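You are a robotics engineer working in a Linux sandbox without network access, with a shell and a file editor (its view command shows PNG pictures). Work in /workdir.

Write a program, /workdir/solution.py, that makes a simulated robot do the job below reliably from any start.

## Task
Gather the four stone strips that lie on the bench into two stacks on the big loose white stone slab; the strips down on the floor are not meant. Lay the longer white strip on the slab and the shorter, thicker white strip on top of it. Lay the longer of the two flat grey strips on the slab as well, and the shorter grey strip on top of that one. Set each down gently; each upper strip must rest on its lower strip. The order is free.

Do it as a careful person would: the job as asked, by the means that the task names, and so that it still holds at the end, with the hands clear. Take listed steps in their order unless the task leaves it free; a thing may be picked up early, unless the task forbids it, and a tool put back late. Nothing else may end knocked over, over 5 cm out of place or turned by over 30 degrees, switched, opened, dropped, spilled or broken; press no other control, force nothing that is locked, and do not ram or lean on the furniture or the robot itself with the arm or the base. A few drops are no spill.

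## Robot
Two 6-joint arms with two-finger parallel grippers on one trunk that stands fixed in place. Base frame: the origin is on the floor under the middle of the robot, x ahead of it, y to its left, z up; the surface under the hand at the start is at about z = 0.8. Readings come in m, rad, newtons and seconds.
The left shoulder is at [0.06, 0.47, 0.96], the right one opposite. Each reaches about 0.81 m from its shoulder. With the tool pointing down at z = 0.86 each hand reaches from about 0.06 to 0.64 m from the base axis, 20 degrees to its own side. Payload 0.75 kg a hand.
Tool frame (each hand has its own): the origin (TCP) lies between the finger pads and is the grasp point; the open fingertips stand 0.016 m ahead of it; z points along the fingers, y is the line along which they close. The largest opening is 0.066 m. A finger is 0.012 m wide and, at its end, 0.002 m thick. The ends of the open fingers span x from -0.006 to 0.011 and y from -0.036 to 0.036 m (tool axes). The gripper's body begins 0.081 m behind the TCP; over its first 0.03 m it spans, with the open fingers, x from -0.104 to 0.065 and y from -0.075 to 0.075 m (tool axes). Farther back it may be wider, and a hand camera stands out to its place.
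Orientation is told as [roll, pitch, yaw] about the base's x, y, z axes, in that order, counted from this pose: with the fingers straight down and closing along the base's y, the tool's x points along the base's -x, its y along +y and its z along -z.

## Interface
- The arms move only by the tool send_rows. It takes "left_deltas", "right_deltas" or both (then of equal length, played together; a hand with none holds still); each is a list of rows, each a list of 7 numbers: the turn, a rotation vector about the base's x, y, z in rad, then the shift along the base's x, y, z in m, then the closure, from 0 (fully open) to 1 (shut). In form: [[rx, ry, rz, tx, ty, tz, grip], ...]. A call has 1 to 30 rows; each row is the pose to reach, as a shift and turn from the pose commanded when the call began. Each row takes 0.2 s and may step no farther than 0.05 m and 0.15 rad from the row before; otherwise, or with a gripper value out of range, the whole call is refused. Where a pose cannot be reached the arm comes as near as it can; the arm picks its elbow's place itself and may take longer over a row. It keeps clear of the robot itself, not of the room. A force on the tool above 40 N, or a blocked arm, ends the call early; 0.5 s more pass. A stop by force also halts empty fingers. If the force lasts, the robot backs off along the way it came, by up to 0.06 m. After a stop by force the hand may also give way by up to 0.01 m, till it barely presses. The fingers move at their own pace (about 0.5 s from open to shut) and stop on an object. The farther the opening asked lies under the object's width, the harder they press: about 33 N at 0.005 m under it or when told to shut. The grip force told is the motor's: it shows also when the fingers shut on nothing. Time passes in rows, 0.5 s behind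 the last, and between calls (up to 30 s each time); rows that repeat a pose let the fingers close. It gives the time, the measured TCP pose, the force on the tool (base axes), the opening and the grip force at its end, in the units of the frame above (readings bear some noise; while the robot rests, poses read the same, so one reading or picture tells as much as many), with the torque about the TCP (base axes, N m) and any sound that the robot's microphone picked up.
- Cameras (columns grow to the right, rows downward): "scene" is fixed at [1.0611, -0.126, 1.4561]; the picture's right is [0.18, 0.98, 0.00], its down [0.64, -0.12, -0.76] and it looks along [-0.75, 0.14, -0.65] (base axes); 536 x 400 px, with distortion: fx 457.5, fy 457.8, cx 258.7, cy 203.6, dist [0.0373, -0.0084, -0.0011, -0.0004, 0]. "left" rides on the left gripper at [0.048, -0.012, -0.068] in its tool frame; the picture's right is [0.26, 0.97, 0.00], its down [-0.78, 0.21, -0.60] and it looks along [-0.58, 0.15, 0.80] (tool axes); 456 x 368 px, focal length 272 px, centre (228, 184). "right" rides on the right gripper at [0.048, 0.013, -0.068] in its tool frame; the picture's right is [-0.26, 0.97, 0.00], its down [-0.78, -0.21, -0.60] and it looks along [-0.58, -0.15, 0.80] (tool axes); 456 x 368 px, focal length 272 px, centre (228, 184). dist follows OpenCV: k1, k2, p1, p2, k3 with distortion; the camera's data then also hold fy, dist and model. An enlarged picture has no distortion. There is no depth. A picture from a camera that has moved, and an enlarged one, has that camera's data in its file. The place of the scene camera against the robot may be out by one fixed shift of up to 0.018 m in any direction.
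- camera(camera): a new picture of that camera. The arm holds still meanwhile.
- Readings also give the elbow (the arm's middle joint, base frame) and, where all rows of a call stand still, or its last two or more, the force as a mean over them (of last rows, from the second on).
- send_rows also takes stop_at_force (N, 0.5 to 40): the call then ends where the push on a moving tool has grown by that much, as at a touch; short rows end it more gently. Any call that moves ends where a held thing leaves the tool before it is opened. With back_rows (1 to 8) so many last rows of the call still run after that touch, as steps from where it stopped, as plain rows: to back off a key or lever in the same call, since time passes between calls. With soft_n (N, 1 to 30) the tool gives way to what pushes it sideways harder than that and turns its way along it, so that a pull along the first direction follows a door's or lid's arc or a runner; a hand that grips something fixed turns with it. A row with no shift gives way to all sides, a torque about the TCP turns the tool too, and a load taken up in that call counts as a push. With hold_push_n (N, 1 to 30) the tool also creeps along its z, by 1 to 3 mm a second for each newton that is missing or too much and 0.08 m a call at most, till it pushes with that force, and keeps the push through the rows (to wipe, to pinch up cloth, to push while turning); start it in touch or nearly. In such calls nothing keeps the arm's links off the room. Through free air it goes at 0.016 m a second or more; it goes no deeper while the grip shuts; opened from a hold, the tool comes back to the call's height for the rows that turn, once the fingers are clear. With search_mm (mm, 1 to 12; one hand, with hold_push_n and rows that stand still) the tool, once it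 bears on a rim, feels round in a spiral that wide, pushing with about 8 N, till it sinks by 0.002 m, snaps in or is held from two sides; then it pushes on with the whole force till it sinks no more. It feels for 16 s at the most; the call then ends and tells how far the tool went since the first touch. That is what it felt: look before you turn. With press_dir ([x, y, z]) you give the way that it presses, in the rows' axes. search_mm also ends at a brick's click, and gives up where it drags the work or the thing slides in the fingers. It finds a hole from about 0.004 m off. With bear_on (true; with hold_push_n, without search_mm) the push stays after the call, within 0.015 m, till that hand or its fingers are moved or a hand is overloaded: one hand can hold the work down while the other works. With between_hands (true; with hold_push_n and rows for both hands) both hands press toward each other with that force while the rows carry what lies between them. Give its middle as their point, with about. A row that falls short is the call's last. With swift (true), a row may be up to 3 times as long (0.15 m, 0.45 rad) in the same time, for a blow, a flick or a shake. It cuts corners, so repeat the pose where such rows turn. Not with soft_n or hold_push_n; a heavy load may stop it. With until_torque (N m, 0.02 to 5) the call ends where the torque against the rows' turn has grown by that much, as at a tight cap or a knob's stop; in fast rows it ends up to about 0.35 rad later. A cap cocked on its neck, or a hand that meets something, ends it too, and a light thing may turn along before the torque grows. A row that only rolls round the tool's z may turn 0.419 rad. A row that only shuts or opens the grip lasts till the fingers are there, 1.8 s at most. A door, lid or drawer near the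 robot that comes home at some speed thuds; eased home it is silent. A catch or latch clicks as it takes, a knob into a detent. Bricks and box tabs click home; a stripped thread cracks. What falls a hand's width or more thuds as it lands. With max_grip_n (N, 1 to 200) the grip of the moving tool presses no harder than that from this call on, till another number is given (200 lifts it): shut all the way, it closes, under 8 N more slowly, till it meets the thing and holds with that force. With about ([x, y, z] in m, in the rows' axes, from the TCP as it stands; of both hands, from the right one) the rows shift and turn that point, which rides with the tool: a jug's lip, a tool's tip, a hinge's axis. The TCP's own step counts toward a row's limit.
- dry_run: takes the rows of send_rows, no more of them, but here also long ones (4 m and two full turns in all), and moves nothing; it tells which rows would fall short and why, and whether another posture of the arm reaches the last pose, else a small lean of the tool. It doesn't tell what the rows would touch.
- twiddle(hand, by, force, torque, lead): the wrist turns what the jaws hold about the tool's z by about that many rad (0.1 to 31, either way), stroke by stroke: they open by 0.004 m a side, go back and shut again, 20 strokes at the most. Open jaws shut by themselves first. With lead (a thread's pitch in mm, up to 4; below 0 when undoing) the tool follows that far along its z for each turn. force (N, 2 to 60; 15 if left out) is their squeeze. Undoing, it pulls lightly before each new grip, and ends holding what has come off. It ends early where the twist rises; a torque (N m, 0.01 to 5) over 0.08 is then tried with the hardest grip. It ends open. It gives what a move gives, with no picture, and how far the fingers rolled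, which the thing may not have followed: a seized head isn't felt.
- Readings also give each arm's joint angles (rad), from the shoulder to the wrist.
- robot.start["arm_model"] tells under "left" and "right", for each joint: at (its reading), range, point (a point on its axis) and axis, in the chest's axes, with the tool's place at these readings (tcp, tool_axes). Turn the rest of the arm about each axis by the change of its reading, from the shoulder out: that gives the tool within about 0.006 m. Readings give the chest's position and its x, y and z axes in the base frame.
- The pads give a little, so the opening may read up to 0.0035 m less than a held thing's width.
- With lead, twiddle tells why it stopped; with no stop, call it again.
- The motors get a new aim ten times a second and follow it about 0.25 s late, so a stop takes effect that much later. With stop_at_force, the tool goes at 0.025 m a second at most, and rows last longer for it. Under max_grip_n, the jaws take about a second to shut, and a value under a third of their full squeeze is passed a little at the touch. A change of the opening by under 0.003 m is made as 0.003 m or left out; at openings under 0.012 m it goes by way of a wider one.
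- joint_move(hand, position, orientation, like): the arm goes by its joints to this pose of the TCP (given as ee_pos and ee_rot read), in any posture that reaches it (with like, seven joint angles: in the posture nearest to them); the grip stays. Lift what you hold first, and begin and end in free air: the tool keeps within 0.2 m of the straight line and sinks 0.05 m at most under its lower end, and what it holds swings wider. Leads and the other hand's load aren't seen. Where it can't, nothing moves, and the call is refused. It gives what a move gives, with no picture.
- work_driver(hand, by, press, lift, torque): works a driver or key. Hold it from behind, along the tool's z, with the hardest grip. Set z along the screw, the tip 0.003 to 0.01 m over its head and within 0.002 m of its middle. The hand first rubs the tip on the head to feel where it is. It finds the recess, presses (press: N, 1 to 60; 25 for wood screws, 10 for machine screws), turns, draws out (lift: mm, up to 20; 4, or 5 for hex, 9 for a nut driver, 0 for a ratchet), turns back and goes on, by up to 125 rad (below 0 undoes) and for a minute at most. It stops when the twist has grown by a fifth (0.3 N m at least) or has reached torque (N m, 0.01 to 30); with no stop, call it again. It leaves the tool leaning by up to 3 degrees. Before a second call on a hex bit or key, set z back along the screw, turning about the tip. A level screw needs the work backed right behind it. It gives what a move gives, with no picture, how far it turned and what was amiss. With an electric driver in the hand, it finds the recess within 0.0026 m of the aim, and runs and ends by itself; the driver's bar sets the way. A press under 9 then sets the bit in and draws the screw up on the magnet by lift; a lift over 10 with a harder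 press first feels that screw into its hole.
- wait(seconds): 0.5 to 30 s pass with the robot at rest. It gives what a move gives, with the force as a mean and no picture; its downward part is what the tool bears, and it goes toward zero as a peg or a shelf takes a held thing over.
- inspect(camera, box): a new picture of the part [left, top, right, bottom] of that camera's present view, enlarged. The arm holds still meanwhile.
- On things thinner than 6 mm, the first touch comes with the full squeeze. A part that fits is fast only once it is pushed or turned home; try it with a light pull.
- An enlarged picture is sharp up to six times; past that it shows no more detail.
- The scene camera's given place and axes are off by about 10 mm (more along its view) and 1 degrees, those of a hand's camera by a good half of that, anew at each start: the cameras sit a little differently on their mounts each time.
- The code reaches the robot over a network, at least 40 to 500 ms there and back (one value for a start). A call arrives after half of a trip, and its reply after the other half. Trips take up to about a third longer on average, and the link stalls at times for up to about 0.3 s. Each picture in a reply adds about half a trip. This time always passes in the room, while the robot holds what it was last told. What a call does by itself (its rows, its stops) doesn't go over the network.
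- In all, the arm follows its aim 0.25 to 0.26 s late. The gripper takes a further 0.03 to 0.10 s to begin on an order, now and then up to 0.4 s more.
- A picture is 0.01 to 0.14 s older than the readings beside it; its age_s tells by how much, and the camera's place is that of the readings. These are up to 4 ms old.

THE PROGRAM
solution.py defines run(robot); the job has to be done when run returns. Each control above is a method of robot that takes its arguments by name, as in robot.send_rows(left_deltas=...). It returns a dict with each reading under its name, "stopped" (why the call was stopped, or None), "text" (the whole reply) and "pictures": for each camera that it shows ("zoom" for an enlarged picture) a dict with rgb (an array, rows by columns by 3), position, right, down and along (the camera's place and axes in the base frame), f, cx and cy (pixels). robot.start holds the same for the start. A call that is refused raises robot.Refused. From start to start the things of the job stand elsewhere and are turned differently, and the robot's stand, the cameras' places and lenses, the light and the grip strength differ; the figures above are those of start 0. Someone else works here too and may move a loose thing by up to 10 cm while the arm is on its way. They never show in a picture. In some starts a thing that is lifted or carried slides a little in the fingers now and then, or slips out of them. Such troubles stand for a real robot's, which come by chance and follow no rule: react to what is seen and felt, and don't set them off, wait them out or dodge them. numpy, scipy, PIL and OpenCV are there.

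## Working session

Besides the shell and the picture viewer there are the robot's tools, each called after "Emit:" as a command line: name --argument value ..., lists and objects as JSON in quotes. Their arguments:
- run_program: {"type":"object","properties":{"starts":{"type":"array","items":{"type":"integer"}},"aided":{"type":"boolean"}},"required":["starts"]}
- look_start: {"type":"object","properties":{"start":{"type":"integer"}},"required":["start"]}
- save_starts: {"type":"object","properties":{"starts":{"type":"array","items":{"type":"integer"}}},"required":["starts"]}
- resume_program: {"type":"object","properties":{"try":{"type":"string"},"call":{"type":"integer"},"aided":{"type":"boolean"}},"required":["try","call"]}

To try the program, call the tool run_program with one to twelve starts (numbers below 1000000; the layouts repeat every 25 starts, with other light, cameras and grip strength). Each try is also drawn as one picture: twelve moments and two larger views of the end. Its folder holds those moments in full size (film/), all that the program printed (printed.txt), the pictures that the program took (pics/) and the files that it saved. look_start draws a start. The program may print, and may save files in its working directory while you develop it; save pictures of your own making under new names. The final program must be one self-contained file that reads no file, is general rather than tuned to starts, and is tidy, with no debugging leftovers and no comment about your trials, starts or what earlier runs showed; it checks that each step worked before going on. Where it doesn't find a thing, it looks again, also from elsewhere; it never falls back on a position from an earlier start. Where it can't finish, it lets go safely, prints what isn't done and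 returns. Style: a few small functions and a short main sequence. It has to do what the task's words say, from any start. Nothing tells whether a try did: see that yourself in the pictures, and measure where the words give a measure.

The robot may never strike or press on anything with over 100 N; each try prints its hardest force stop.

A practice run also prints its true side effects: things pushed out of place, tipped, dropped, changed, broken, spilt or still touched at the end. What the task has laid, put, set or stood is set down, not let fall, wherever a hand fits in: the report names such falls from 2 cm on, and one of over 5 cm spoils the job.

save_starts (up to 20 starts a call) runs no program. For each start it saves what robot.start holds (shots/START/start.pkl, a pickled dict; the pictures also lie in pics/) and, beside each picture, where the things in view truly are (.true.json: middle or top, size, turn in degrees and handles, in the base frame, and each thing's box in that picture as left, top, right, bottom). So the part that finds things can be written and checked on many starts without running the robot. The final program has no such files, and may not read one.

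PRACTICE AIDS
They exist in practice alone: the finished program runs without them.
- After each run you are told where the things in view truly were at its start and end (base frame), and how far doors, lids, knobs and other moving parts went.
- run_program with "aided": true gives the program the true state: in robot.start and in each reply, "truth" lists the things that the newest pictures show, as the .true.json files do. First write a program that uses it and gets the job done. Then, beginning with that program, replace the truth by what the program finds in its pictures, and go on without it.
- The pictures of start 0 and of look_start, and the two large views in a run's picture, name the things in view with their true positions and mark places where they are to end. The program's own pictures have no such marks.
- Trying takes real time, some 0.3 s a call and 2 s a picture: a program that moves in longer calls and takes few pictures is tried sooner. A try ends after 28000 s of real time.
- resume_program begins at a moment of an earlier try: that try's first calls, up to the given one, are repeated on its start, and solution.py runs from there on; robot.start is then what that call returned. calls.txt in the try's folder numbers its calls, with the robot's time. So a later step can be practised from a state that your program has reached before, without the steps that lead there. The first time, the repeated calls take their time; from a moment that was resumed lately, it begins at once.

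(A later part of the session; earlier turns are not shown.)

View /tmp/a.png

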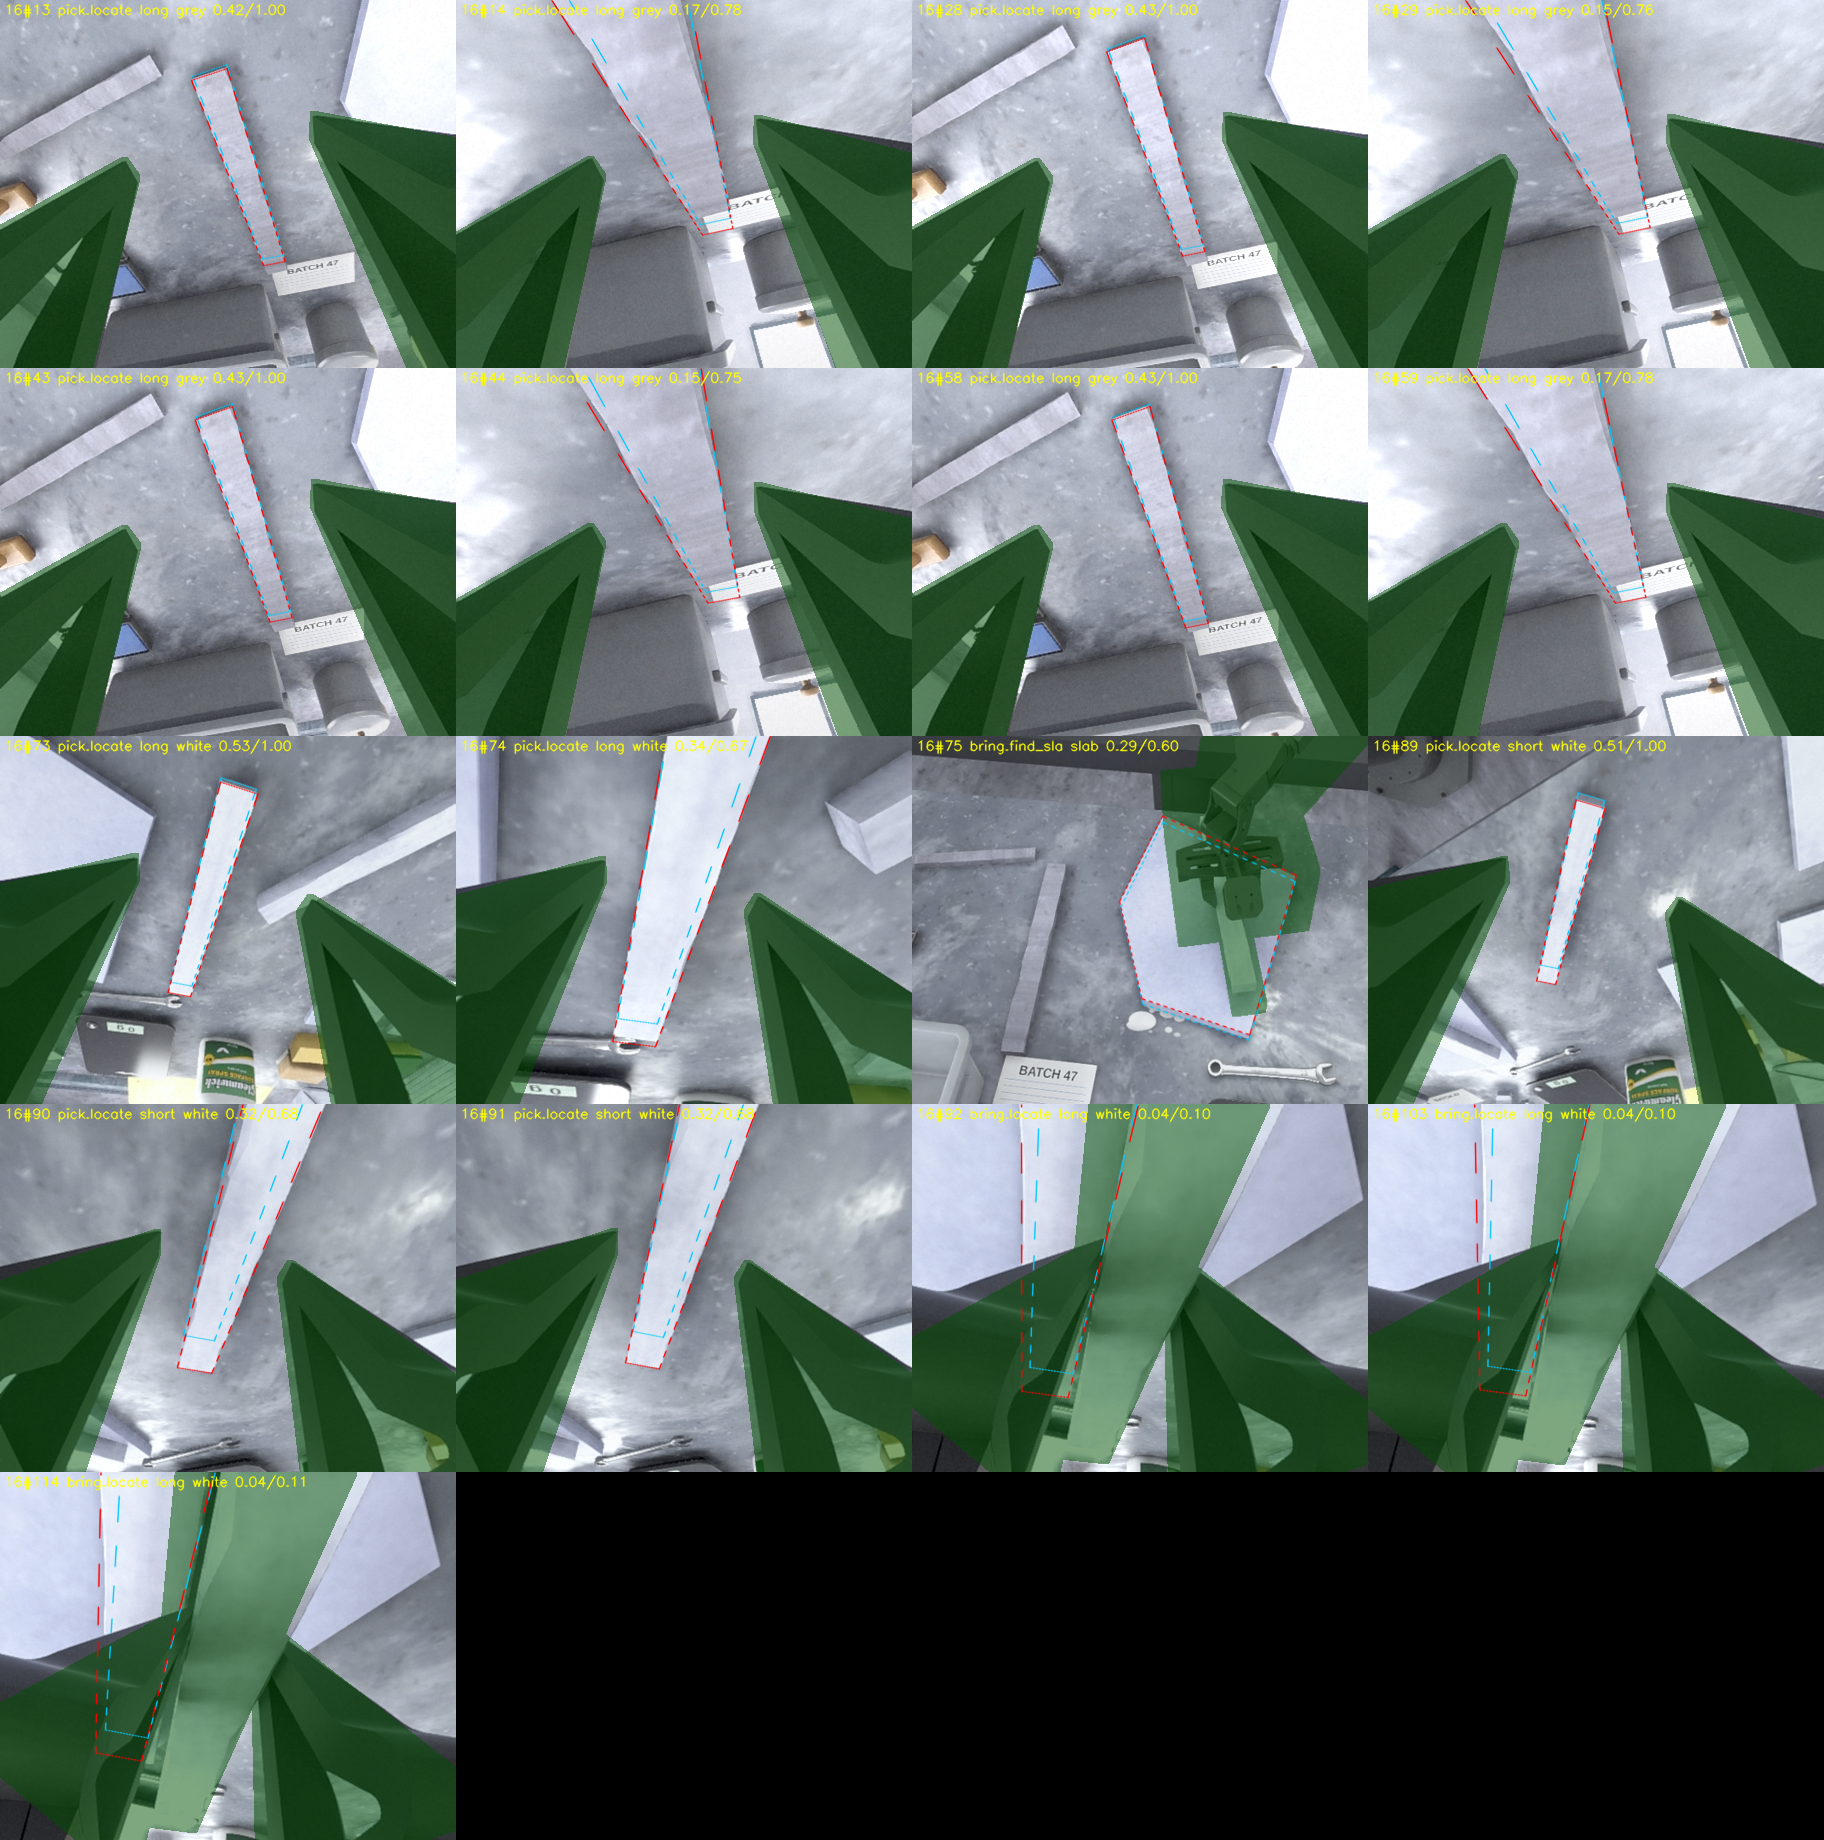

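```bash
cd /workdir && cat -n dev/main.py | sed -n 1,330p
```

```text
     1	"""Gathers the four stone strips into two stacks on the slab.
     2	
     3	The scene camera finds the things by fitting their outlines to its picture. A hand's own camera then
     4	measures each strip against the fingertips, and strips are taken up and set down by touch.
     5	"""
     6	from collections import Counter, namedtuple
     7	from copy import deepcopy
     8	from functools import lru_cache
     9	
    10	import cv2
    11	import numpy as np
    12	from scipy.spatial.transform import Rotation as Rot
    13	
    14	BENCH = 0.8
    15	SLAB = "slab"
    16	RESTS_ON = {"long grey": SLAB, "short grey": "long grey", "long white": SLAB, "short white": "long white"}
    17	SIZE = {  # length, width, height
    18	    SLAB: (0.315, 0.254, 0.015),
    19	    "long grey": (0.301, 0.034, 0.012),
    20	    "short grey": (0.201, 0.020, 0.012),
    21	    "long white": (0.297, 0.034, 0.020),
    22	    "short white": (0.239, 0.026, 0.030),
    23	}
    24	SLAB_OUTLINE = np.array([(0.156, 0.127), (-0.116, 0.127), (-0.158, -0.125), (0.024, -0.127), (0.158, -0.033)])
    25	COLOUR = {  # a top face's colour less the slab's, in a View's channels, and its spread
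    26	    "white": ((0.1, 0.02, -0.22), (0.18, 0.12, 0.25)),
    27	    "grey": ((-0.36, 0.075, -0.05), (0.18, 0.05, 0.2)),
    28	}
    29	ZONES = ((-0.3, 0.34), (-0.58, -0.08), (0.1, 0.62))  # stretches of the bench along y; the first holds the slab
    30	NEAR, FAR = 0.22, 0.7  # the free part of the bench along x
    31	
    32	UP = np.array([0.0, 0.0, 1.0])
    33	FINGERS_DOWN = np.diag([-1.0, 1.0, -1.0])
    34	TIP = np.array([0.003, 0.0, 0.016])  # between the fingertips, in the tool frame
    35	OPEN = 0.066
    36	JOINTS = [0, 1, 3, 4, 5, 6]
    37	PLAY = np.array([3.5, 19, 9.5, 2, 5.5, 4]) * 1e-3  # how far friction makes each joint trail its command
    38	LEANS = np.radians(np.arange(0, 36, 5))
    39	CLEARANCE = 0.018
    40	TRIES = 4
    41	
    42	Place = namedtuple("Place", "foot yaw")  # the middle of a thing's underside, and its direction
    43	Sighting = namedtuple("Sighting", "place score share tilt hull")
    44	Grip = namedtuple("Grip", "name lean hang")  # hang: the fingertips' reading above the strip's underside
    45	
    46	
    47	class Setback(Exception):
    48	    """A step didn't work out: the hand lets go and the bench is looked at anew."""
    49	
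    50	
    51	# Geometry
    52	
    53	def heading(yaw):
    54	    return np.stack([np.cos(yaw), np.sin(yaw), np.zeros_like(yaw)], -1)
    55	
    56	
    57	def turn(yaw):
    58	    return Rot.from_rotvec(np.multiply.outer(yaw, UP)).as_matrix()
    59	
    60	
    61	def attitude(yaw, lean=0.0):
    62	    return Rot.from_euler("xyz", [0, -lean, yaw])
    63	
    64	
    65	def nearest_way(yaw, wanted):
    66	    """Of a strip's two directions, the one nearer to the wanted one."""
    67	    return wanted + (yaw - wanted + np.pi / 2) % np.pi - np.pi / 2
    68	
    69	
    70	def difference(a, b):
    71	    """How far strip place a lies from b: along it, across it and in direction."""
    72	    return np.abs([*((a.foot - b.foot) @ turn(b.yaw))[:2], nearest_way(a.yaw - b.yaw, 0)])
    73	
    74	
    75	def outline(name):
    76	    return SLAB_OUTLINE if name == SLAB else np.array([(1, 1), (-1, 1), (-1, -1), (1, -1)]) * SIZE[name][:2] / 2
    77	
    78	
    79	def corners(name):
    80	    return np.vstack([np.insert(outline(name), 2, z, 1) for z in (0, SIZE[name][2])])
    81	
    82	
    83	def spine(name, foot, yaw):
    84	    return foot[..., None, :] + np.linspace(-0.5, 0.5, 13)[:, None] * SIZE[name][0] * heading(yaw)[..., None, :]
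    85	
    86	
    87	def inset(points, name, place):
    88	    """How far points lie inside a thing's outline; below zero outside it."""
    89	    edge = np.roll(outline(name), -1, 0) - outline(name)
    90	    inward = edge[:, ::-1] * (-1, 1) / np.linalg.norm(edge, axis=1)[:, None]
    91	    return (((points - place.foot) @ turn(place.yaw))[..., :2] @ inward.T - (outline(name) * inward).sum(1)).min(-1)
    92	
    93	
    94	def box(low, high):
    95	    return np.stack(np.meshgrid(*zip(low, high)), -1).reshape(-1, 3)
    96	
    97	
    98	def finger_outlines(opening, length=1.0):
    99	    """The fingers' silhouettes as their hand's camera sees them, in the tool frame."""
   100	    tip = np.array([(0.0074, 0.001, 0.016), (-0.0007, 0.0, 0.016)]) + (0, opening / 2, 0)
   101	    root = tip + length * np.array([(0.0079, 0.0071, -0.03), (-0.0058, 0.0, -0.03)])
   102	    return np.array([root[0], *tip, root[1]]) * np.array([[(1, -1, 1)], [(1, 1, 1)]])
   103	
   104	
   105	def scatter(count, low, high):
   106	    return np.random.default_rng(0).uniform(low, high, (count, len(low)))
   107	
   108	
   109	def climb(rate, seeds, stride, rounds=12):
   110	    """Improves the best seeds by ever smaller random steps; returns those that are left, best first, and its rate."""
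   111	    rng = np.random.default_rng(0)
   112	    rates = np.concatenate([rate(part) for part in np.array_split(seeds, len(seeds) // 1000 + 1)])
   113	    for size in np.geomspace(1, 0.2, rounds):
   114	        best = np.argsort(-rates)[:int(60 * size ** 1.5)]
   115	        seeds, rates = seeds[best], rates[best]
   116	        shape = (len(seeds), 600 // len(seeds))
   117	        tries = seeds[:, None] + stride(seeds, size * rng.random((*shape, 1)) * rng.normal(size=(*shape, seeds.shape[1])))
   118	        tried = rate(tries.reshape(-1, seeds.shape[1])).reshape(shape)
   119	        for i in np.flatnonzero(tried.max(1) > rates):
   120	            seeds[i], rates[i] = tries[i, tried[i].argmax()], tried[i].max()
   121	    return seeds[np.argsort(-rates)], rates.max()
   122	
   123	
   124	# Seeing
   125	
   126	class View:
   127	    """A picture as log brightness, two colour ratios and a channel that marks what isn't hidden.
   128	
   129	    The camera's pose is only roughly known, so things may seem raised and tilted by about the slack.
   130	    For a hand's camera that error turns about the fingertips."""
   131	
   132	    def __init__(self, picture, tip=None, slack=(0.012, 0.02, 0.02), tilt=(0.0, 0.0), shift=0.0):
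   133	        lens = np.array([[picture["f"], 0, picture["cx"]], [0, picture["f"], picture["cy"]], [0, 0, 1]])
   134	        self.matrix = lens @ [picture["right"], picture["down"], picture["along"]]
   135	        self.eye = np.array(picture["position"]) + shift
   136	        self.tip, self.slack, self.tilt, self.slab_colour = tip, slack, tilt, None
   137	        r, g, b = cv2.split(np.log(cv2.GaussianBlur(picture["rgb"].astype(np.float32), (0, 0), 0.8) + 10))
   138	        self.image = cv2.merge([(r + g + b) / 3, 3 * (r - g), 3 * (b - g), np.ones_like(g)])
   139	
   140	    def project(self, points):
   141	        u = (points - self.eye) @ self.matrix.T
   142	        return u[..., :2] / np.maximum(u[..., 2:], 0.002)
   143	
   144	    def at_level(self, point, level):
   145	        """Where the line of sight through a point meets that level."""
   146	        return self.eye + (point - self.eye) * (level - self.eye[2]) / (point[2] - self.eye[2])
   147	
   148	    def hide(self, points, margin=3):
   149	        mask = np.zeros(self.image.shape[:2], np.uint8)
   150	        cv2.fillConvexPoly(mask, cv2.convexHull(np.int32(self.project(points).round())), 1)
   151	        self.image[cv2.dilate(mask, np.ones((2 * margin + 1, 2 * margin + 1))) > 0] = 0
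   152	
   153	    def sample(self, rotation, origin, points):
   154	        """The picture at the points of a body, for each of many poses of that body."""
   155	        maps = np.float32(self.matrix @ np.concatenate([rotation, (origin - self.eye)[..., None]], -1))
   156	        u = maps.reshape(-1, 4) @ np.float32(np.insert(points.reshape(-1, 3), 3, 1, 1)).T
   157	        depth = np.maximum(u[2::3], 0.002)
   158	        values = cv2.remap(self.image, u[0::3] / depth, u[1::3] / depth, cv2.INTER_LINEAR)
   159	        return values.reshape(len(maps), *points.shape[:-1], 4)
   160	
   161	
   162	@lru_cache(None)
   163	def probes(name, gap):
   164	    """Points just inside and outside a thing's top and bottom edges, indexed [side, sample, level, stretch]."""
   165	    points, normals, weights = [], [], []
   166	    for a, b in zip(outline(name), np.roll(outline(name), -1, 0)):
   167	        length = np.linalg.norm(b - a)
   168	        normal = np.array([b[1] - a[1], a[0] - b[0]]) / length
   169	        count = 1 if length < 0.05 else round(length / (0.02 + 4 * gap))
   170	        chipped = 0.001 if count > 1 and name != SLAB else 0.0
   171	        for share in np.linspace(0, 1, 4 * count + 2)[1:-1].reshape(count, 4):
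   172	            edge = a + np.outer(share, b - a) - chipped * normal
   173	            points.append([[np.insert(edge + side * normal, 2, z, 1) for side in (-gap, gap)] for z in (SIZE[name][2], 0)])
   174	            normals.append([*normal, 0])
   175	            weights.append(max(length, 0.08) / count)
   176	    return np.transpose(points, (2, 3, 1, 0, 4)), np.array(normals), np.array(weights) / sum(weights)
   177	
   178	
   179	def edge_match(view, name, rotation, origin, gap, lighter):
   180	    """For many poses: how well a thing's edges show (0.5 clearly, below 0 not at all), and the share that is in view."""
   181	    points, normals, weights = probes(name, gap)
   182	    inside, outside = view.sample(rotation, origin, points).swapaxes(0, 1)
   183	    seen = np.float32(inside[..., 3] + outside[..., 3] > 1.999)
   184	    step = np.einsum("nk...,nk...c->cn...", seen, inside - outside) / np.maximum(seen.sum(1), 1)
   185	    edge = np.sqrt(step[0] ** 2 + step[1] ** 2 + step[2] ** 2)
   186	    edge /= edge + 0.1
   187	    if lighter:
   188	        edge[:, 0] *= np.where(step[0, :, 0] + 2.5 * step[1, :, 0] > 0, 1, 0.3)
   189	    eye = np.einsum("nji,nj->ni", rotation, view.eye - origin)
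   190	    facing = (eye @ normals.T - (points[:, :, 0].mean((0, 1)) * normals).sum(1)) / eye[:, 2:]
   191	    bottom = 0.5 * np.clip(facing * SIZE[name][2] / 0.006, 0, 1)
   192	    counts = np.stack([1 - bottom, bottom], 1) * seen.mean(1) * weights
   193	    return (counts * (edge - 0.35)).sum((1, 2)), counts.sum((1, 2))
   194	
   195	
   196	def colour_mismatch(view, name, rotation, origin):
   197	    """For many poses: the share of a strip's top that has the wrong colour."""
   198	    if view.slab_colour is None or name == SLAB:
   199	        return 0.0
   200	    points = np.linspace(-0.45, 0.45, 24).reshape(6, 4, 1) * (SIZE[name][0], 0, 0) + SIZE[name][2] * UP
   201	    top = view.sample(rotation, origin, points).mean(2)
   202	    colour, spread = COLOUR[name.split()[1]]
   203	    off = np.linalg.norm((top[..., :3] - view.slab_colour - colour) / spread, axis=2)
   204	    return (np.clip(off - 1, 0, 1) * (top[..., 3] > 0.999)).mean(1)
   205	
   206	
   207	def locate(view, parts, level, seeds, gaps, lighter=False, known=None):
   208	    """Fits things that lie one on another at this level, from seeds of x, y and yaw.
   209	
   210	    lighter: they are lighter than what they lie on. known: a place that holds lengthwise unless the picture denies it."""
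   211	    heights = np.cumsum([0] + [SIZE[name][2] for name in parts[:-1]])
   212	
   213	    def poses(x):
   214	        tilt = Rot.from_rotvec(np.insert(x[:, 4:], 2, 0, 1)).as_matrix()
   215	        foot = np.insert(x[:, :2], 2, level, 1)
   216	        plane = (foot if view.tip is None else (*view.tip[:2], level)) + x[:, 3:4] * UP - view.eye
   217	        depth = (plane * tilt[..., 2]).sum(1) / ((foot - view.eye) * tilt[..., 2]).sum(1)
   218	        origin = view.eye + (foot - view.eye) * depth[:, None]
   219	        if view.tip is not None:
   220	            foot[:, :2] = (view.tip + np.einsum("nji,nj->ni", tilt, origin - view.tip))[:, :2]
   221	        return tilt @ turn(x[:, 2]), origin, foot
   222	
   223	    def matches(rotation, origin):
   224	        return np.mean([edge_match(view, name, rotation, origin + z * UP, gap, lighter) for name, z in zip(parts, heights)], 0)
   225	
   226	    def rate(x):
   227	        rotation, origin, foot = poses(x)
   228	        doubt = (((x[:, 3:] - (0, *view.tilt)) / view.slack) ** 2).sum(1)
   229	        if known:
   230	            doubt += np.minimum(((foot - known.foot) @ heading(known.yaw) / 0.008) ** 2, 8)
   231	        stain = colour_mismatch(view, parts[-1], rotation, origin + heights[-1] * UP)
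   232	        return matches(rotation, origin)[0] - 0.5 * stain - 0.004 * doubt
   233	
   234	    def stride(x, step):
   235	        step = step * (0.012, 0.005, 0.04, *view.slack) * np.sqrt(gap / 0.007)
   236	        step[..., :2] = np.einsum("nij,nkj->nki", turn(x[:, 2])[:, :2, :2], step[..., :2])
   237	        return step
   238	
   239	    x = np.c_[seeds, np.tile((0, *view.tilt), (len(seeds), 1))]
   240	    for gap in gaps:
   241	        x, score = climb(rate, x, stride)
   242	    rotation, origin, foot = poses(x[:1])
   243	    hull = np.vstack([corners(name) + z * UP for name, z in zip(parts, heights)]) @ rotation[0].T + origin[0]
   244	    return Sighting(Place(foot[0], x[0, 2]), score, matches(rotation, origin)[1, 0], x[0, 4:], hull)
   245	
   246	
   247	def around(place, along, across, yaw, count=4000):
   248	    seeds = scatter(count, (-along, -across, -yaw), (along, across, yaw))
   249	    return seeds @ turn(place.yaw).T + (*place.foot[:2], place.yaw)
   250	
   251	
   252	# Moving
   253	
   254	class Arm:
   255	    """One arm, moved by its fingertips, with the play of its soft joints made up for."""
   256	
   257	    def __init__(self, robot, side):
   258	        self.robot, self.side, self.reply = robot, side, robot.start
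   259	        self.model = robot.start["arm_model"][side]
   260	        self.shoulder = np.add(robot.start["chest position"], self.model["point"][1])
   261	        self.outward = np.sign(self.shoulder[1])
   262	        self.play, self.closure, self.grip, self.mount = np.zeros(6), 0.0, None, np.zeros(3)
   263	
   264	    def read(self, name):
   265	        return np.array(self.reply[f"{self.side}_{name}"])
   266	
   267	    @property
   268	    def attitude(self):
   269	        return Rot.from_euler("xyz", self.read("ee_rot"))
   270	
   271	    @property
   272	    def tip(self):
   273	        return self.from_tool(TIP)
   274	
   275	    def from_tool(self, points):
   276	        return points @ (self.attitude.as_matrix() @ FINGERS_DOWN).T + self.read("ee_pos")
   277	
   278	    def bearing(self, point):
   279	        return np.arctan2(point[1] - self.shoulder[1], point[0] - self.shoulder[0])
   280	
   281	    def strain(self, tip, yaw, lean):
   282	        """How far the wrist would lie outside the arm's easy reach."""
   283	        wrist = tip + 0.216 * (np.cos(lean) * UP - np.sin(lean) * heading(yaw)) - self.shoulder
   284	        return np.maximum(np.linalg.norm(wrist, axis=-1) - 0.565, 0) + np.maximum(0.18 - np.linalg.norm(wrist[..., :2], axis=-1), 0)
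   285	
   286	    def jacobian(self, joints):
   287	        rotation, shift, axes, points = np.eye(3), np.zeros(3), [], []
   288	        for j, angle in zip(JOINTS, joints):
   289	            axis, point = np.array(self.model["axis"][j]), np.array(self.model["point"][j])
   290	            axes.append(rotation @ axis)
   291	            points.append(rotation @ point + shift)
   292	            swing = Rot.from_rotvec(axis * (angle - self.model["at"][j])).as_matrix()
   293	            rotation, shift = rotation @ swing, rotation @ (point - swing @ point) + shift
   294	        return np.c_[axes, np.cross(axes, rotation @ self.model["tcp"] + shift - points)].T
   295	
   296	    def joint_change(self, joints, way):
   297	        jacobian = self.jacobian(joints)
   298	        return np.linalg.solve(jacobian.T @ jacobian + 1e-5 * np.eye(6), jacobian.T @ way)
   299	
   300	    def way_to(self, tip, rotation):
   301	        return np.r_[(rotation * self.attitude.inv()).as_rotvec(), tip - rotation.apply(FINGERS_DOWN @ TIP) - self.read("ee_pos")]
   302	
   303	    def send(self, rows, **options):
   304	        self.reply = self.robot.send_rows(**{f"{self.side}_deltas": np.insert(rows, 6, self.closure, 1).tolist()}, **options)
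   305	        stopped = self.reply["stopped"] or ""
   306	        if "now the measured one" in stopped:
   307	            self.play = np.zeros(6)
   308	        if self.grip and self.read("grip_width") < SIZE[self.grip.name][1] - 0.007:
   309	            name, self.grip = self.grip.name, None
   310	            raise Setback(f"the {name} strip slipped out of the fingers")
   311	        return stopped
   312	
   313	    def move(self, tip, rotation, step=0.025, **options):
   314	        """Goes straight to a pose; each row leads by the play that the joints take up in its direction."""
   315	        way, joints = self.way_to(tip, rotation), self.read("joint angles")[JOINTS]
   316	        count = int(np.clip(np.ceil(max(np.linalg.norm(way[3:]) / step, np.linalg.norm(way[:3]) / 0.09)), 1, None))
   317	        if count > 28:
   318	            self.move((self.tip + tip) / 2, Rot.from_rotvec(way[:3] / 2) * self.attitude, step, **options)
   319	            return self.move(tip, rotation, step, **options)
   320	        first_lead, rows = self.jacobian(joints) @ (PLAY * self.play), []
   321	        for share in np.r_[0, np.linspace(0, 1, count + 1)]:
   322	            change = self.joint_change(joints, way)
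   323	            self.play = np.clip(self.play + np.sign(change) * (np.abs(change) > 0.002), -1, 1)
   324	            lead = self.jacobian(joints) @ (PLAY * self.play)
   325	            spin = Rot.from_rotvec(lead[:3]) * Rot.from_rotvec(share * way[:3]) * Rot.from_rotvec(-first_lead[:3])
   326	            rows.append([*spin.as_rotvec(), *(share * way[3:] + lead[3:] - first_lead[3:])])
   327	            joints = joints + change / count * (share > 0)
   328	        stopped = self.send(rows, **options)
   329	        joints = self.read("joint angles")[JOINTS]
   330	        if not stopped:
```

```bash
cd /workdir && cat -n dev/main.py | sed -n 330,700p
```

```text
   330	        if not stopped:
   331	            self.play = np.clip(self.play + self.joint_change(joints, self.way_to(tip, rotation)) / PLAY, -1, 1)
   332	        elif options:
   333	            self.play = np.clip(self.joint_change(joints, self.jacobian(joints) @ (PLAY * self.play) * (1, 1, 1, 1, 1, 0)) / PLAY, -1, 1)
   334	        return stopped
   335	
   336	    def go(self, tip, rotation, step=0.025, within=0.02):
   337	        """Moves through free air, and again while the fingertips are farther off than asked."""
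   338	        for _ in range(3):
   339	            if self.move(tip, rotation, step):
   340	                raise Setback(f"the {self.side} arm was stopped on its way")
   341	            if np.linalg.norm(self.tip - tip) < within:
   342	                return
   343	
   344	    def feel_down(self, tip, rotation):
   345	        """Lowers the hand until it bears on something; returns how far above the expected fingertips that is."""
   346	        if self.tip[2] > tip[2] + 0.017:
   347	            self.move(tip + 0.013 * UP, rotation, 0.003, stop_at_force=25)
   348	        while self.tip[2] > tip[2] - 0.02:
   349	            self.move(tip - 0.025 * UP, rotation, 0.002, stop_at_force=6)
   350	            height = self.tip[2]
   351	            self.move(np.append(tip[:2], height - 0.004), rotation, 0.002)
   352	            if self.tip[2] > height - 0.002:
   353	                break
   354	        return self.tip[2] - tip[2]
   355	
   356	    def open(self, width=OPEN):
   357	        self.closure = float(np.clip(1 - width / OPEN, 0, 1))
   358	        self.send(np.zeros((2, 6)))
   359	
   360	    def rise(self):
   361	        self.move(self.tip + self.attitude.apply(0.06 * UP), self.attitude, 0.012)
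   362	
   363	    def park(self):
   364	        self.go(np.array([0.23, 0.3 * self.outward, 1.03]), attitude(0.0), within=0.04)
   365	
   366	    def hulls(self):
   367	        """Convex parts that cover the arm and what it holds."""
   368	        link = box([-0.045] * 3, [0.045] * 3)
   369	        wrist, elbow = self.from_tool(-0.2 * UP), self.read("elbow")
   370	        fingers = np.r_[box((-0.01, -0.04, 0), (0.015, 0.04, 0.016)), box((-0.03, -0.06, -0.08), (0.03, 0.06, -0.08))]
   371	        body = box((-0.11, -0.085, -0.18), (0.075, 0.085, -0.07))
   372	        return [self.from_tool(fingers), self.from_tool(body), np.r_[wrist + link, elbow + link],
   373	                np.r_[elbow + link, self.shoulder + link], *self.held()]
   374	
   375	    def held(self):
   376	        if not self.grip:
   377	            return []
   378	        level = self.attitude * attitude(0.0, -self.grip.lean)
   379	        return [self.tip + level.apply(corners(self.grip.name) * (1.15, 1.15, 1))]
   380	
   381	    def picture(self):
   382	        self.reply = self.robot.wait(seconds=0.5)
   383	        return self.robot.camera(camera=self.side)["pictures"][self.side]
   384	
   385	    def look(self, slack=(0.005, 0.06, 0.06), tilt=(0.0, 0.0)):
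   386	        view = View(self.picture(), self.tip, slack, tilt, self.attitude.apply(self.mount))
   387	        for hull in [*self.from_tool(finger_outlines(self.read("grip_width"), 2.5)), *self.held()]:
   388	            view.hide(hull)
   389	        return view
   390	
   391	    def find_mount(self):
   392	        """Finds how far the hand's camera sits off its given place, from where it sees the dark fingers."""
   393	        view, fingers = View(self.picture()), self.from_tool(finger_outlines(self.read("grip_width")))
   394	        a, b = fingers[:, :-1], fingers[:, 1:]
   395	        out = np.cross(b - a, a - view.eye)
   396	        out *= (np.sign((out * (a - fingers.mean(1, keepdims=True))).sum(-1)) / np.linalg.norm(out, axis=-1))[..., None]
   397	
   398	        def rate(shifts):
   399	            points = np.linspace(a, b, 12)[1:-1] + np.multiply.outer((-gap, gap), out)[:, None]
   400	            colour = view.sample(np.tile(np.eye(3), (len(shifts), 1, 1)), -shifts, points)
   401	            rise = (colour[:, 1, ..., 0] - colour[:, 0, ..., 0]) * (colour[:, 0, ..., 3] + colour[:, 1, ..., 3] > 1.999)
   402	            return np.tanh(rise).mean((1, 2, 3))
   403	
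   404	        shifts = scatter(8000, [-0.017] * 3, [0.017] * 3)
   405	        for gap in (0.0015, 0.0005):
   406	            shifts, _ = climb(rate, shifts, lambda x, step: 1.5 * gap * step)
   407	        self.mount = self.attitude.inv().apply(shifts[0])
   408	
   409	
   410	# The job
   411	
   412	class Job:
   413	    """What is known of the bench, and the steps that change it."""
   414	
   415	    def __init__(self, robot):
   416	        self.robot = robot
   417	        self.arms = [Arm(robot, "left"), Arm(robot, "right")]
   418	        self.places = {}  # where the scene camera saw each thing last
   419	        self.offset = np.zeros(3)  # where the hands find things, less where the scene camera sees them
   420	        self.lifted = set()
   421	        self.laid = {}  # where a hand set each strip down
   422	        self.hands = {}
   423	
   424	    def felt(self, name):
   425	        return Place(self.places[name].foot + self.offset, self.places[name].yaw)
   426	
   427	    def top(self, name):
   428	        return self.places[name].foot[2] + SIZE[name][2]
   429	
   430	    def done(self, name):
   431	        below = RESTS_ON[name]
   432	        return (name in self.laid and name in self.places and (below == SLAB or self.done(below))
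   433	                and abs(self.places[name].foot[2] - self.top(below)) < 0.001)
   434	
   435	    def arm_for(self, name):
   436	        colour = name.split()[1]
   437	        if colour not in self.hands:
   438	            self.hands[colour] = min(self.arms, key=lambda arm: np.linalg.norm(arm.shoulder - self.places[name].foot))
   439	        return self.hands[colour]
   440	
   441	    def scene_view(self, zone):
   442	        pixels = View(self.robot.start["pictures"]["scene"]).project(box((NEAR - 0.03, zone[0], BENCH), (FAR, zone[1], BENCH)))
   443	        size = self.robot.start["pictures"]["scene"]["rgb"].shape[1::-1]
   444	        frame = np.clip([pixels.min(0), pixels.max(0)], 0, size).astype(int).ravel().tolist()
   445	        view = View(self.robot.inspect(camera="scene", box=frame)["pictures"]["zoom"])
   446	        for arm in self.arms:
   447	            for hull in arm.hulls():
   448	                view.hide(hull - self.offset)
   449	        return view
   450	
   451	    def find_slab(self, view):
   452	        seeds = scatter(30000, (NEAR, -0.25, -np.pi), (FAR, 0.3, np.pi))
   453	        if SLAB in self.places:
   454	            seeds = np.r_[seeds, around(self.places[SLAB], 0.01, 0.01, 0.03, 100)]
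   455	        seen = locate(view, [SLAB], BENCH, seeds, (0.015, 0.007, 0.003), lighter=True)
   456	        return seen.place if seen.score > 0.12 else None
   457	
   458	    def find_strip(self, views, name):
   459	        """The best sighting of a single strip on the bench or the slab; it is then hidden in all views."""
   460	        sightings = [locate(view, [name], BENCH, scatter(40000, (NEAR, low, -1.6), (FAR, high, 1.6)), (0.007, 0.003))
   461	                     for view, (low, high) in zip(views, ZONES)]
   462	        seen = max(sightings, key=lambda s: s.score)
   463	        if seen.score > 0.17:
   464	            raised = views[0].at_level(seen.place.foot, self.top(SLAB))
   465	            self.places[name] = Place(raised, seen.place.yaw) if inset(raised, SLAB, self.places[SLAB]) > 0 else seen.place
   466	            for view in views:
   467	                view.hide(seen.hull, 0)
   468	
   469	    def survey(self):
   470	        """Finds the slab and all strips that aren't in a hand anew."""
   471	        views = [self.scene_view(zone) for zone in ZONES]
   472	        slab = self.find_slab(views[0])
   473	        self.places = {SLAB: slab} if slab else {}
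   474	        if not slab:
   475	            return
   476	        top = views[0].sample(turn(slab.yaw)[None], slab.foot[None], scatter(400, (-0.11, -0.09, 0.015), (0.11, 0.11, 0.015)))[0]
   477	        for view in views:
   478	            view.slab_colour = np.median(top[top[:, 3] > 0.999, :3], 0)
   479	        held = [arm.grip.name for arm in self.arms if arm.grip]
   480	        for upper in ("short white", "short grey"):
   481	            lower = RESTS_ON[upper]
   482	            if upper in self.lifted and upper not in held and self.find_stack(views, lower, upper):
   483	                continue
   484	            for name in (lower, upper):
   485	                if name not in held:
   486	                    self.find_strip(views, name)
   487	
   488	    def find_stack(self, views, lower, upper):
   489	        seeds = scatter(40000, (NEAR, ZONES[0][0], -1.6), (FAR, ZONES[0][1], 1.6))
   490	        seeds = seeds[inset(np.insert(seeds[:, :2], 2, 0, 1), SLAB, self.places[SLAB]) > 0]
   491	        stack = locate(views[0], [lower, upper], self.top(SLAB), seeds, (0.007, 0.003))
   492	        if stack.score < 0.1:
   493	            return False
   494	        rest = [deepcopy(view) for view in views]
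   495	        for view in rest:
   496	            view.hide(stack.hull, 0)
   497	        self.find_strip(rest, upper)
   498	        if self.places.pop(upper, None):
   499	            return False
   500	        views[:] = rest
   501	        self.places[lower] = stack.place
   502	        self.places[upper] = Place(stack.place.foot + SIZE[lower][2] * UP, stack.place.yaw)
   503	        return True
   504	
   505	    def overview(self, arm, name, place):
   506	        """Looks along a strip from behind and above, so that both its ends are in view."""
   507	        def tip(lean):
   508	            return place.foot + attitude(place.yaw, lean).apply((-SIZE[name][0] / 2, 0, 0.19))
   509	
   510	        lean = min(np.radians(np.arange(-20, 26, 5)), key=lambda a: 100 * arm.strain(tip(a), place.yaw, a) + abs(a))
   511	        arm.go(tip(lean), attitude(place.yaw, lean))
   512	        return arm.look()
   513	
   514	    def lighter(self, name):
   515	        return "white" in name or self.places[name].foot[2] == BENCH
   516	
   517	    def choose_seat(self, name, leans):
   518	        """A place on the slab for a lower strip, in easy reach, that leaves room for the other stack."""
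   519	        other = next(lower for lower, below in RESTS_ON.items() if below == SLAB and lower != name)
   520	        slab, level = self.felt(SLAB), self.top(SLAB)
   521	        taken = other in self.places and self.places[other].foot[2] > BENCH
   522	
   523	        def cost(strip, arm, x, leans):
   524	            foot, yaw = np.insert(x[:, :2], 2, level, 1), x[:, 2]
   525	            line = spine(strip, foot, yaw)
   526	            depth = inset(line, SLAB, slab)
   527	            effort = np.min([50 * arm.strain(foot + 0.04 * UP, yaw, lean) + lean ** 2 for lean in leans], 0)
   528	            return line, (effort + 10 * np.clip(0.03 - depth, 0, None).mean(1) + 30 * np.clip(0.06 - depth[:, 6], 0, None)
   529	                          + 30 * np.clip(NEAR - line[:, 0, 0], 0, None) + np.linalg.norm(foot - arm.shoulder, axis=1))
   530	
   531	        def rate(x):
   532	            arm = self.arm_for(name)
   533	            line, total = cost(name, arm, x[:, :3], leans)
   534	            if taken:
   535	                other_line = spine(other, *self.felt(other))[None]
   536	            else:
   537	                other_line, more = cost(other, next(a for a in self.arms if a is not arm), x[:, 3:], LEANS)
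   538	                total = total + more + (x[:, 2] - x[:, 5]) ** 2
   539	            gap = np.linalg.norm(line[:, :, None] - other_line[:, None], axis=-1).min((1, 2))
   540	            return -total - 30 * np.clip(0.085 - gap, 0, None)
   541	
   542	        seeds = scatter(8000, (-0.1, -0.1, -1.1) * 2, (0.1, 0.1, 1.1) * 2) + (*slab.foot[:2], 0) * 2
   543	        seat = climb(rate, seeds, lambda x, step: step * (0.02, 0.02, 0.15, 0.02, 0.02, 0.15), 30)[0][0]
   544	        return Place(np.append(seat[:2], level), seat[2])
   545	
   546	    def goal(self, arm, name, leans=LEANS):
   547	        below = RESTS_ON[name]
   548	        if below == SLAB:
   549	            return self.choose_seat(name, leans)
   550	        foot, yaw = self.felt(below)
   551	        return Place(foot + SIZE[below][2] * UP, nearest_way(yaw, arm.bearing(foot)))
   552	
   553	    def hand_pose(self, name, place, lean, height):
   554	        """Fingertips and attitude that put the pads at a strip's middle, the fingertips this high over its underside."""
   555	        ahead = SIZE[name][2] / 2 * np.tan(lean) * heading(place.yaw)
   556	        return place.foot + ahead + height * UP, attitude(place.yaw, lean)
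   557	
   558	    def pick(self, arm, name):
   559	        """Takes a strip by its middle; returns where it lay."""
   560	        _, width, height = SIZE[name]
   561	        foot, yaw = self.felt(name)
   562	        guess = Place(foot, nearest_way(yaw, arm.bearing(foot)))
   563	        view = self.overview(arm, name, guess)
   564	        seen = locate(view, [name], foot[2], around(guess, 0.05, 0.045, 0.15, 12000), (0.007, 0.003), self.lighter(name))
   565	        if seen.score < 0.15:
   566	            raise Setback(f"the {name} strip isn't where the scene camera saw it")
   567	        self.offset = seen.place.foot - self.places[name].foot
   568	        place, goal = seen.place, self.goal(arm, name)
   569	        lean = min(LEANS, key=lambda a: a + 100 * sum(arm.strain(p.foot + 0.04 * UP, p.yaw, a) for p in (place, goal)))
   570	        arm.open(width + 0.024)
   571	        for _ in range(4):
   572	            arm.go(*self.hand_pose(name, place, lean, height + 0.025), within=0.005)
   573	            view = arm.look((0.005, 0.04, 0.03), seen.tilt)
   574	            close = locate(view, [name], foot[2], around(place, 0.1, 0.03, 0.15), (0.005, 0.002), self.lighter(name), place)
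   575	            along, across, skew = difference(close.place, place)
   576	            if close.score < 0.25 * close.share or close.share < 0.3 or along > 0.025:
   577	                raise Setback(f"the {name} strip has been moved")
   578	            place = close.place
   579	            if across < 0.004 and skew < 0.04:
   580	                break
   581	        tip, rotation = self.hand_pose(name, place, lean, 0.0)
   582	        hang = arm.feel_down(tip, rotation)
   583	        if hang > 0.024:
   584	            raise Setback(f"a finger landed on something beside the {name} strip")
   585	        arm.open(0.0)
   586	        if abs(arm.read("grip_width") - width) > 0.006:
   587	            raise Setback(f"the fingers didn't shut on the {name} strip")
   588	        arm.grip = Grip(name, lean, hang)
   589	        self.lifted.add(name)
   590	        self.laid.pop(name, None)
   591	        del self.places[name]
   592	        return place
   593	
   594	    def carry(self, arm, start, end):
   595	        """Carries the held strip just clear of all that lies beneath it, and turns it only once it is under way."""
   596	        name, lean, hang = arm.grip
   597	        count = int(max(np.linalg.norm(end.foot - start.foot) / 0.05, abs(end.yaw - start.yaw) / 0.25)) + 1
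   598	        shares = np.linspace(0, 1, count + 1)
   599	        feet = start.foot + np.outer(shares, end.foot - start.foot)
   600	        yaws = start.yaw + np.clip(1.5 * shares - 0.5, 0, 1) * (end.yaw - start.yaw)
   601	        for k, (foot, yaw) in enumerate(zip(feet, yaws)):
   602	            swept = spine(name, feet, yaws)[max(k - 1, 0):k + 2]
   603	            beneath = [self.top(thing) for thing in self.places if inset(swept, thing, self.felt(thing)).max() > -0.04]
   604	            level = max([BENCH + 0.012, *beneath]) + CLEARANCE
   605	            arm.go(*self.hand_pose(name, Place(np.append(foot[:2], level), yaw), lean, hang), 0.015, within=0.008)
   606	
   607	    def bring(self, arm, origin):
   608	        """Carries the held strip over its goal; returns that, or goes back if what it is to rest on has been moved."""
   609	        name, lean, _ = arm.grip
   610	        below, goal = RESTS_ON[name], self.goal(arm, name, [lean])
   611	        if below == SLAB:
   612	            stop = goal
   613	            self.carry(arm, origin, stop)
   614	            slab = self.find_slab(self.scene_view(ZONES[0]))
   615	            if slab and difference(slab, self.places[SLAB])[:2].max() < 0.015:
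   616	                return goal
   617	        else:
   618	            stop = Place(goal.foot + turn(goal.yaw) @ (0, 0.045 * arm.outward, 0), goal.yaw)
   619	            self.carry(arm, origin, stop)
   620	            guess = Place(self.felt(below).foot, goal.yaw)
   621	            seen = locate(arm.look((0.005, 0.04, 0.04)), [below], guess.foot[2], around(guess, 0.02, 0.025, 0.15),
   622	                          (0.005, 0.002), self.lighter(below), guess)
   623	            if seen.score > 0.2 * seen.share > 0.02:
   624	                found = self.laid[below] if np.all(difference(seen.place, self.laid[below]) < (0.04, 0.01, 0.1)) else seen.place
   625	                goal = Place(np.append(found.foot[:2], goal.foot[2]), found.yaw)
   626	                self.carry(arm, stop, goal)
   627	                return goal
   628	        self.carry(arm, stop, origin)
   629	        return None
   630	
   631	    def set_down(self, arm, goal):
   632	        name, lean, hang = arm.grip
   633	        tip, rotation = self.hand_pose(name, goal, lean, hang)
   634	        for _ in range(3):
   635	            arm.go(tip + CLEARANCE * UP, rotation, 0.01, within=0.004)
   636	            arm.feel_down(tip, rotation)
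   637	            if difference(Place(arm.tip, goal.yaw), Place(tip, goal.yaw))[1] < 0.003:
   638	                break
   639	        self.laid[name] = Place(goal.foot + (arm.tip - tip) * (1, 1, 0), goal.yaw)
   640	        arm.grip = None
   641	        arm.open(SIZE[name][1] + 0.02)
   642	
   643	    def lay(self, name):
   644	        arm = self.arm_for(name)
   645	        try:
   646	            origin = self.pick(arm, name)
   647	            for _ in range(3):
   648	                goal = self.bring(arm, origin)
   649	                if goal:
   650	                    return self.set_down(arm, goal)
   651	                self.survey()
   652	                if SLAB not in self.places or not (RESTS_ON[name] == SLAB or self.done(RESTS_ON[name])):
   653	                    break
   654	            raise Setback(f"no place was found for the {name} strip")
   655	        finally:
   656	            self.withdraw(arm)
   657	
   658	    def withdraw(self, arm):
   659	        """Sets down whatever the hand still holds, and takes the hand clear."""
   660	        if arm.grip:
   661	            name, arm.grip = arm.grip.name, None
   662	            arm.feel_down(np.append(arm.tip[:2], BENCH), arm.attitude)
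   663	            arm.open(SIZE[name][1] + 0.02)
   664	        elif arm.closure == 1 and arm.read("grip_width") > 0.005:
   665	            arm.open(arm.read("grip_width") + 0.015)
   666	        if arm.tip[2] < BENCH + 0.1:
   667	            arm.rise()
   668	        arm.open()
   669	        arm.park()
   670	
   671	
   672	def run(robot):
   673	    job, tries = Job(robot), Counter()
   674	    for arm in job.arms:
   675	        arm.park()
   676	        arm.find_mount()
   677	    while True:
   678	        job.survey()
   679	        ready = [name for name, below in RESTS_ON.items() if name in job.places and not job.done(name)
   680	                 and (below == SLAB or job.done(below)) and tries[name] < TRIES]
   681	        if not ready:
   682	            break
   683	        tries[ready[0]] += 1
   684	        try:
   685	            job.lay(ready[0])
   686	        except Setback as setback:
   687	            print(f"Setback: {setback}.")
   688	    for name, below in RESTS_ON.items():
   689	        if not job.done(name):
   690	            print(f"Not done: the {name} strip doesn't rest on the {below}{'' if below == SLAB else ' strip'}.")
```

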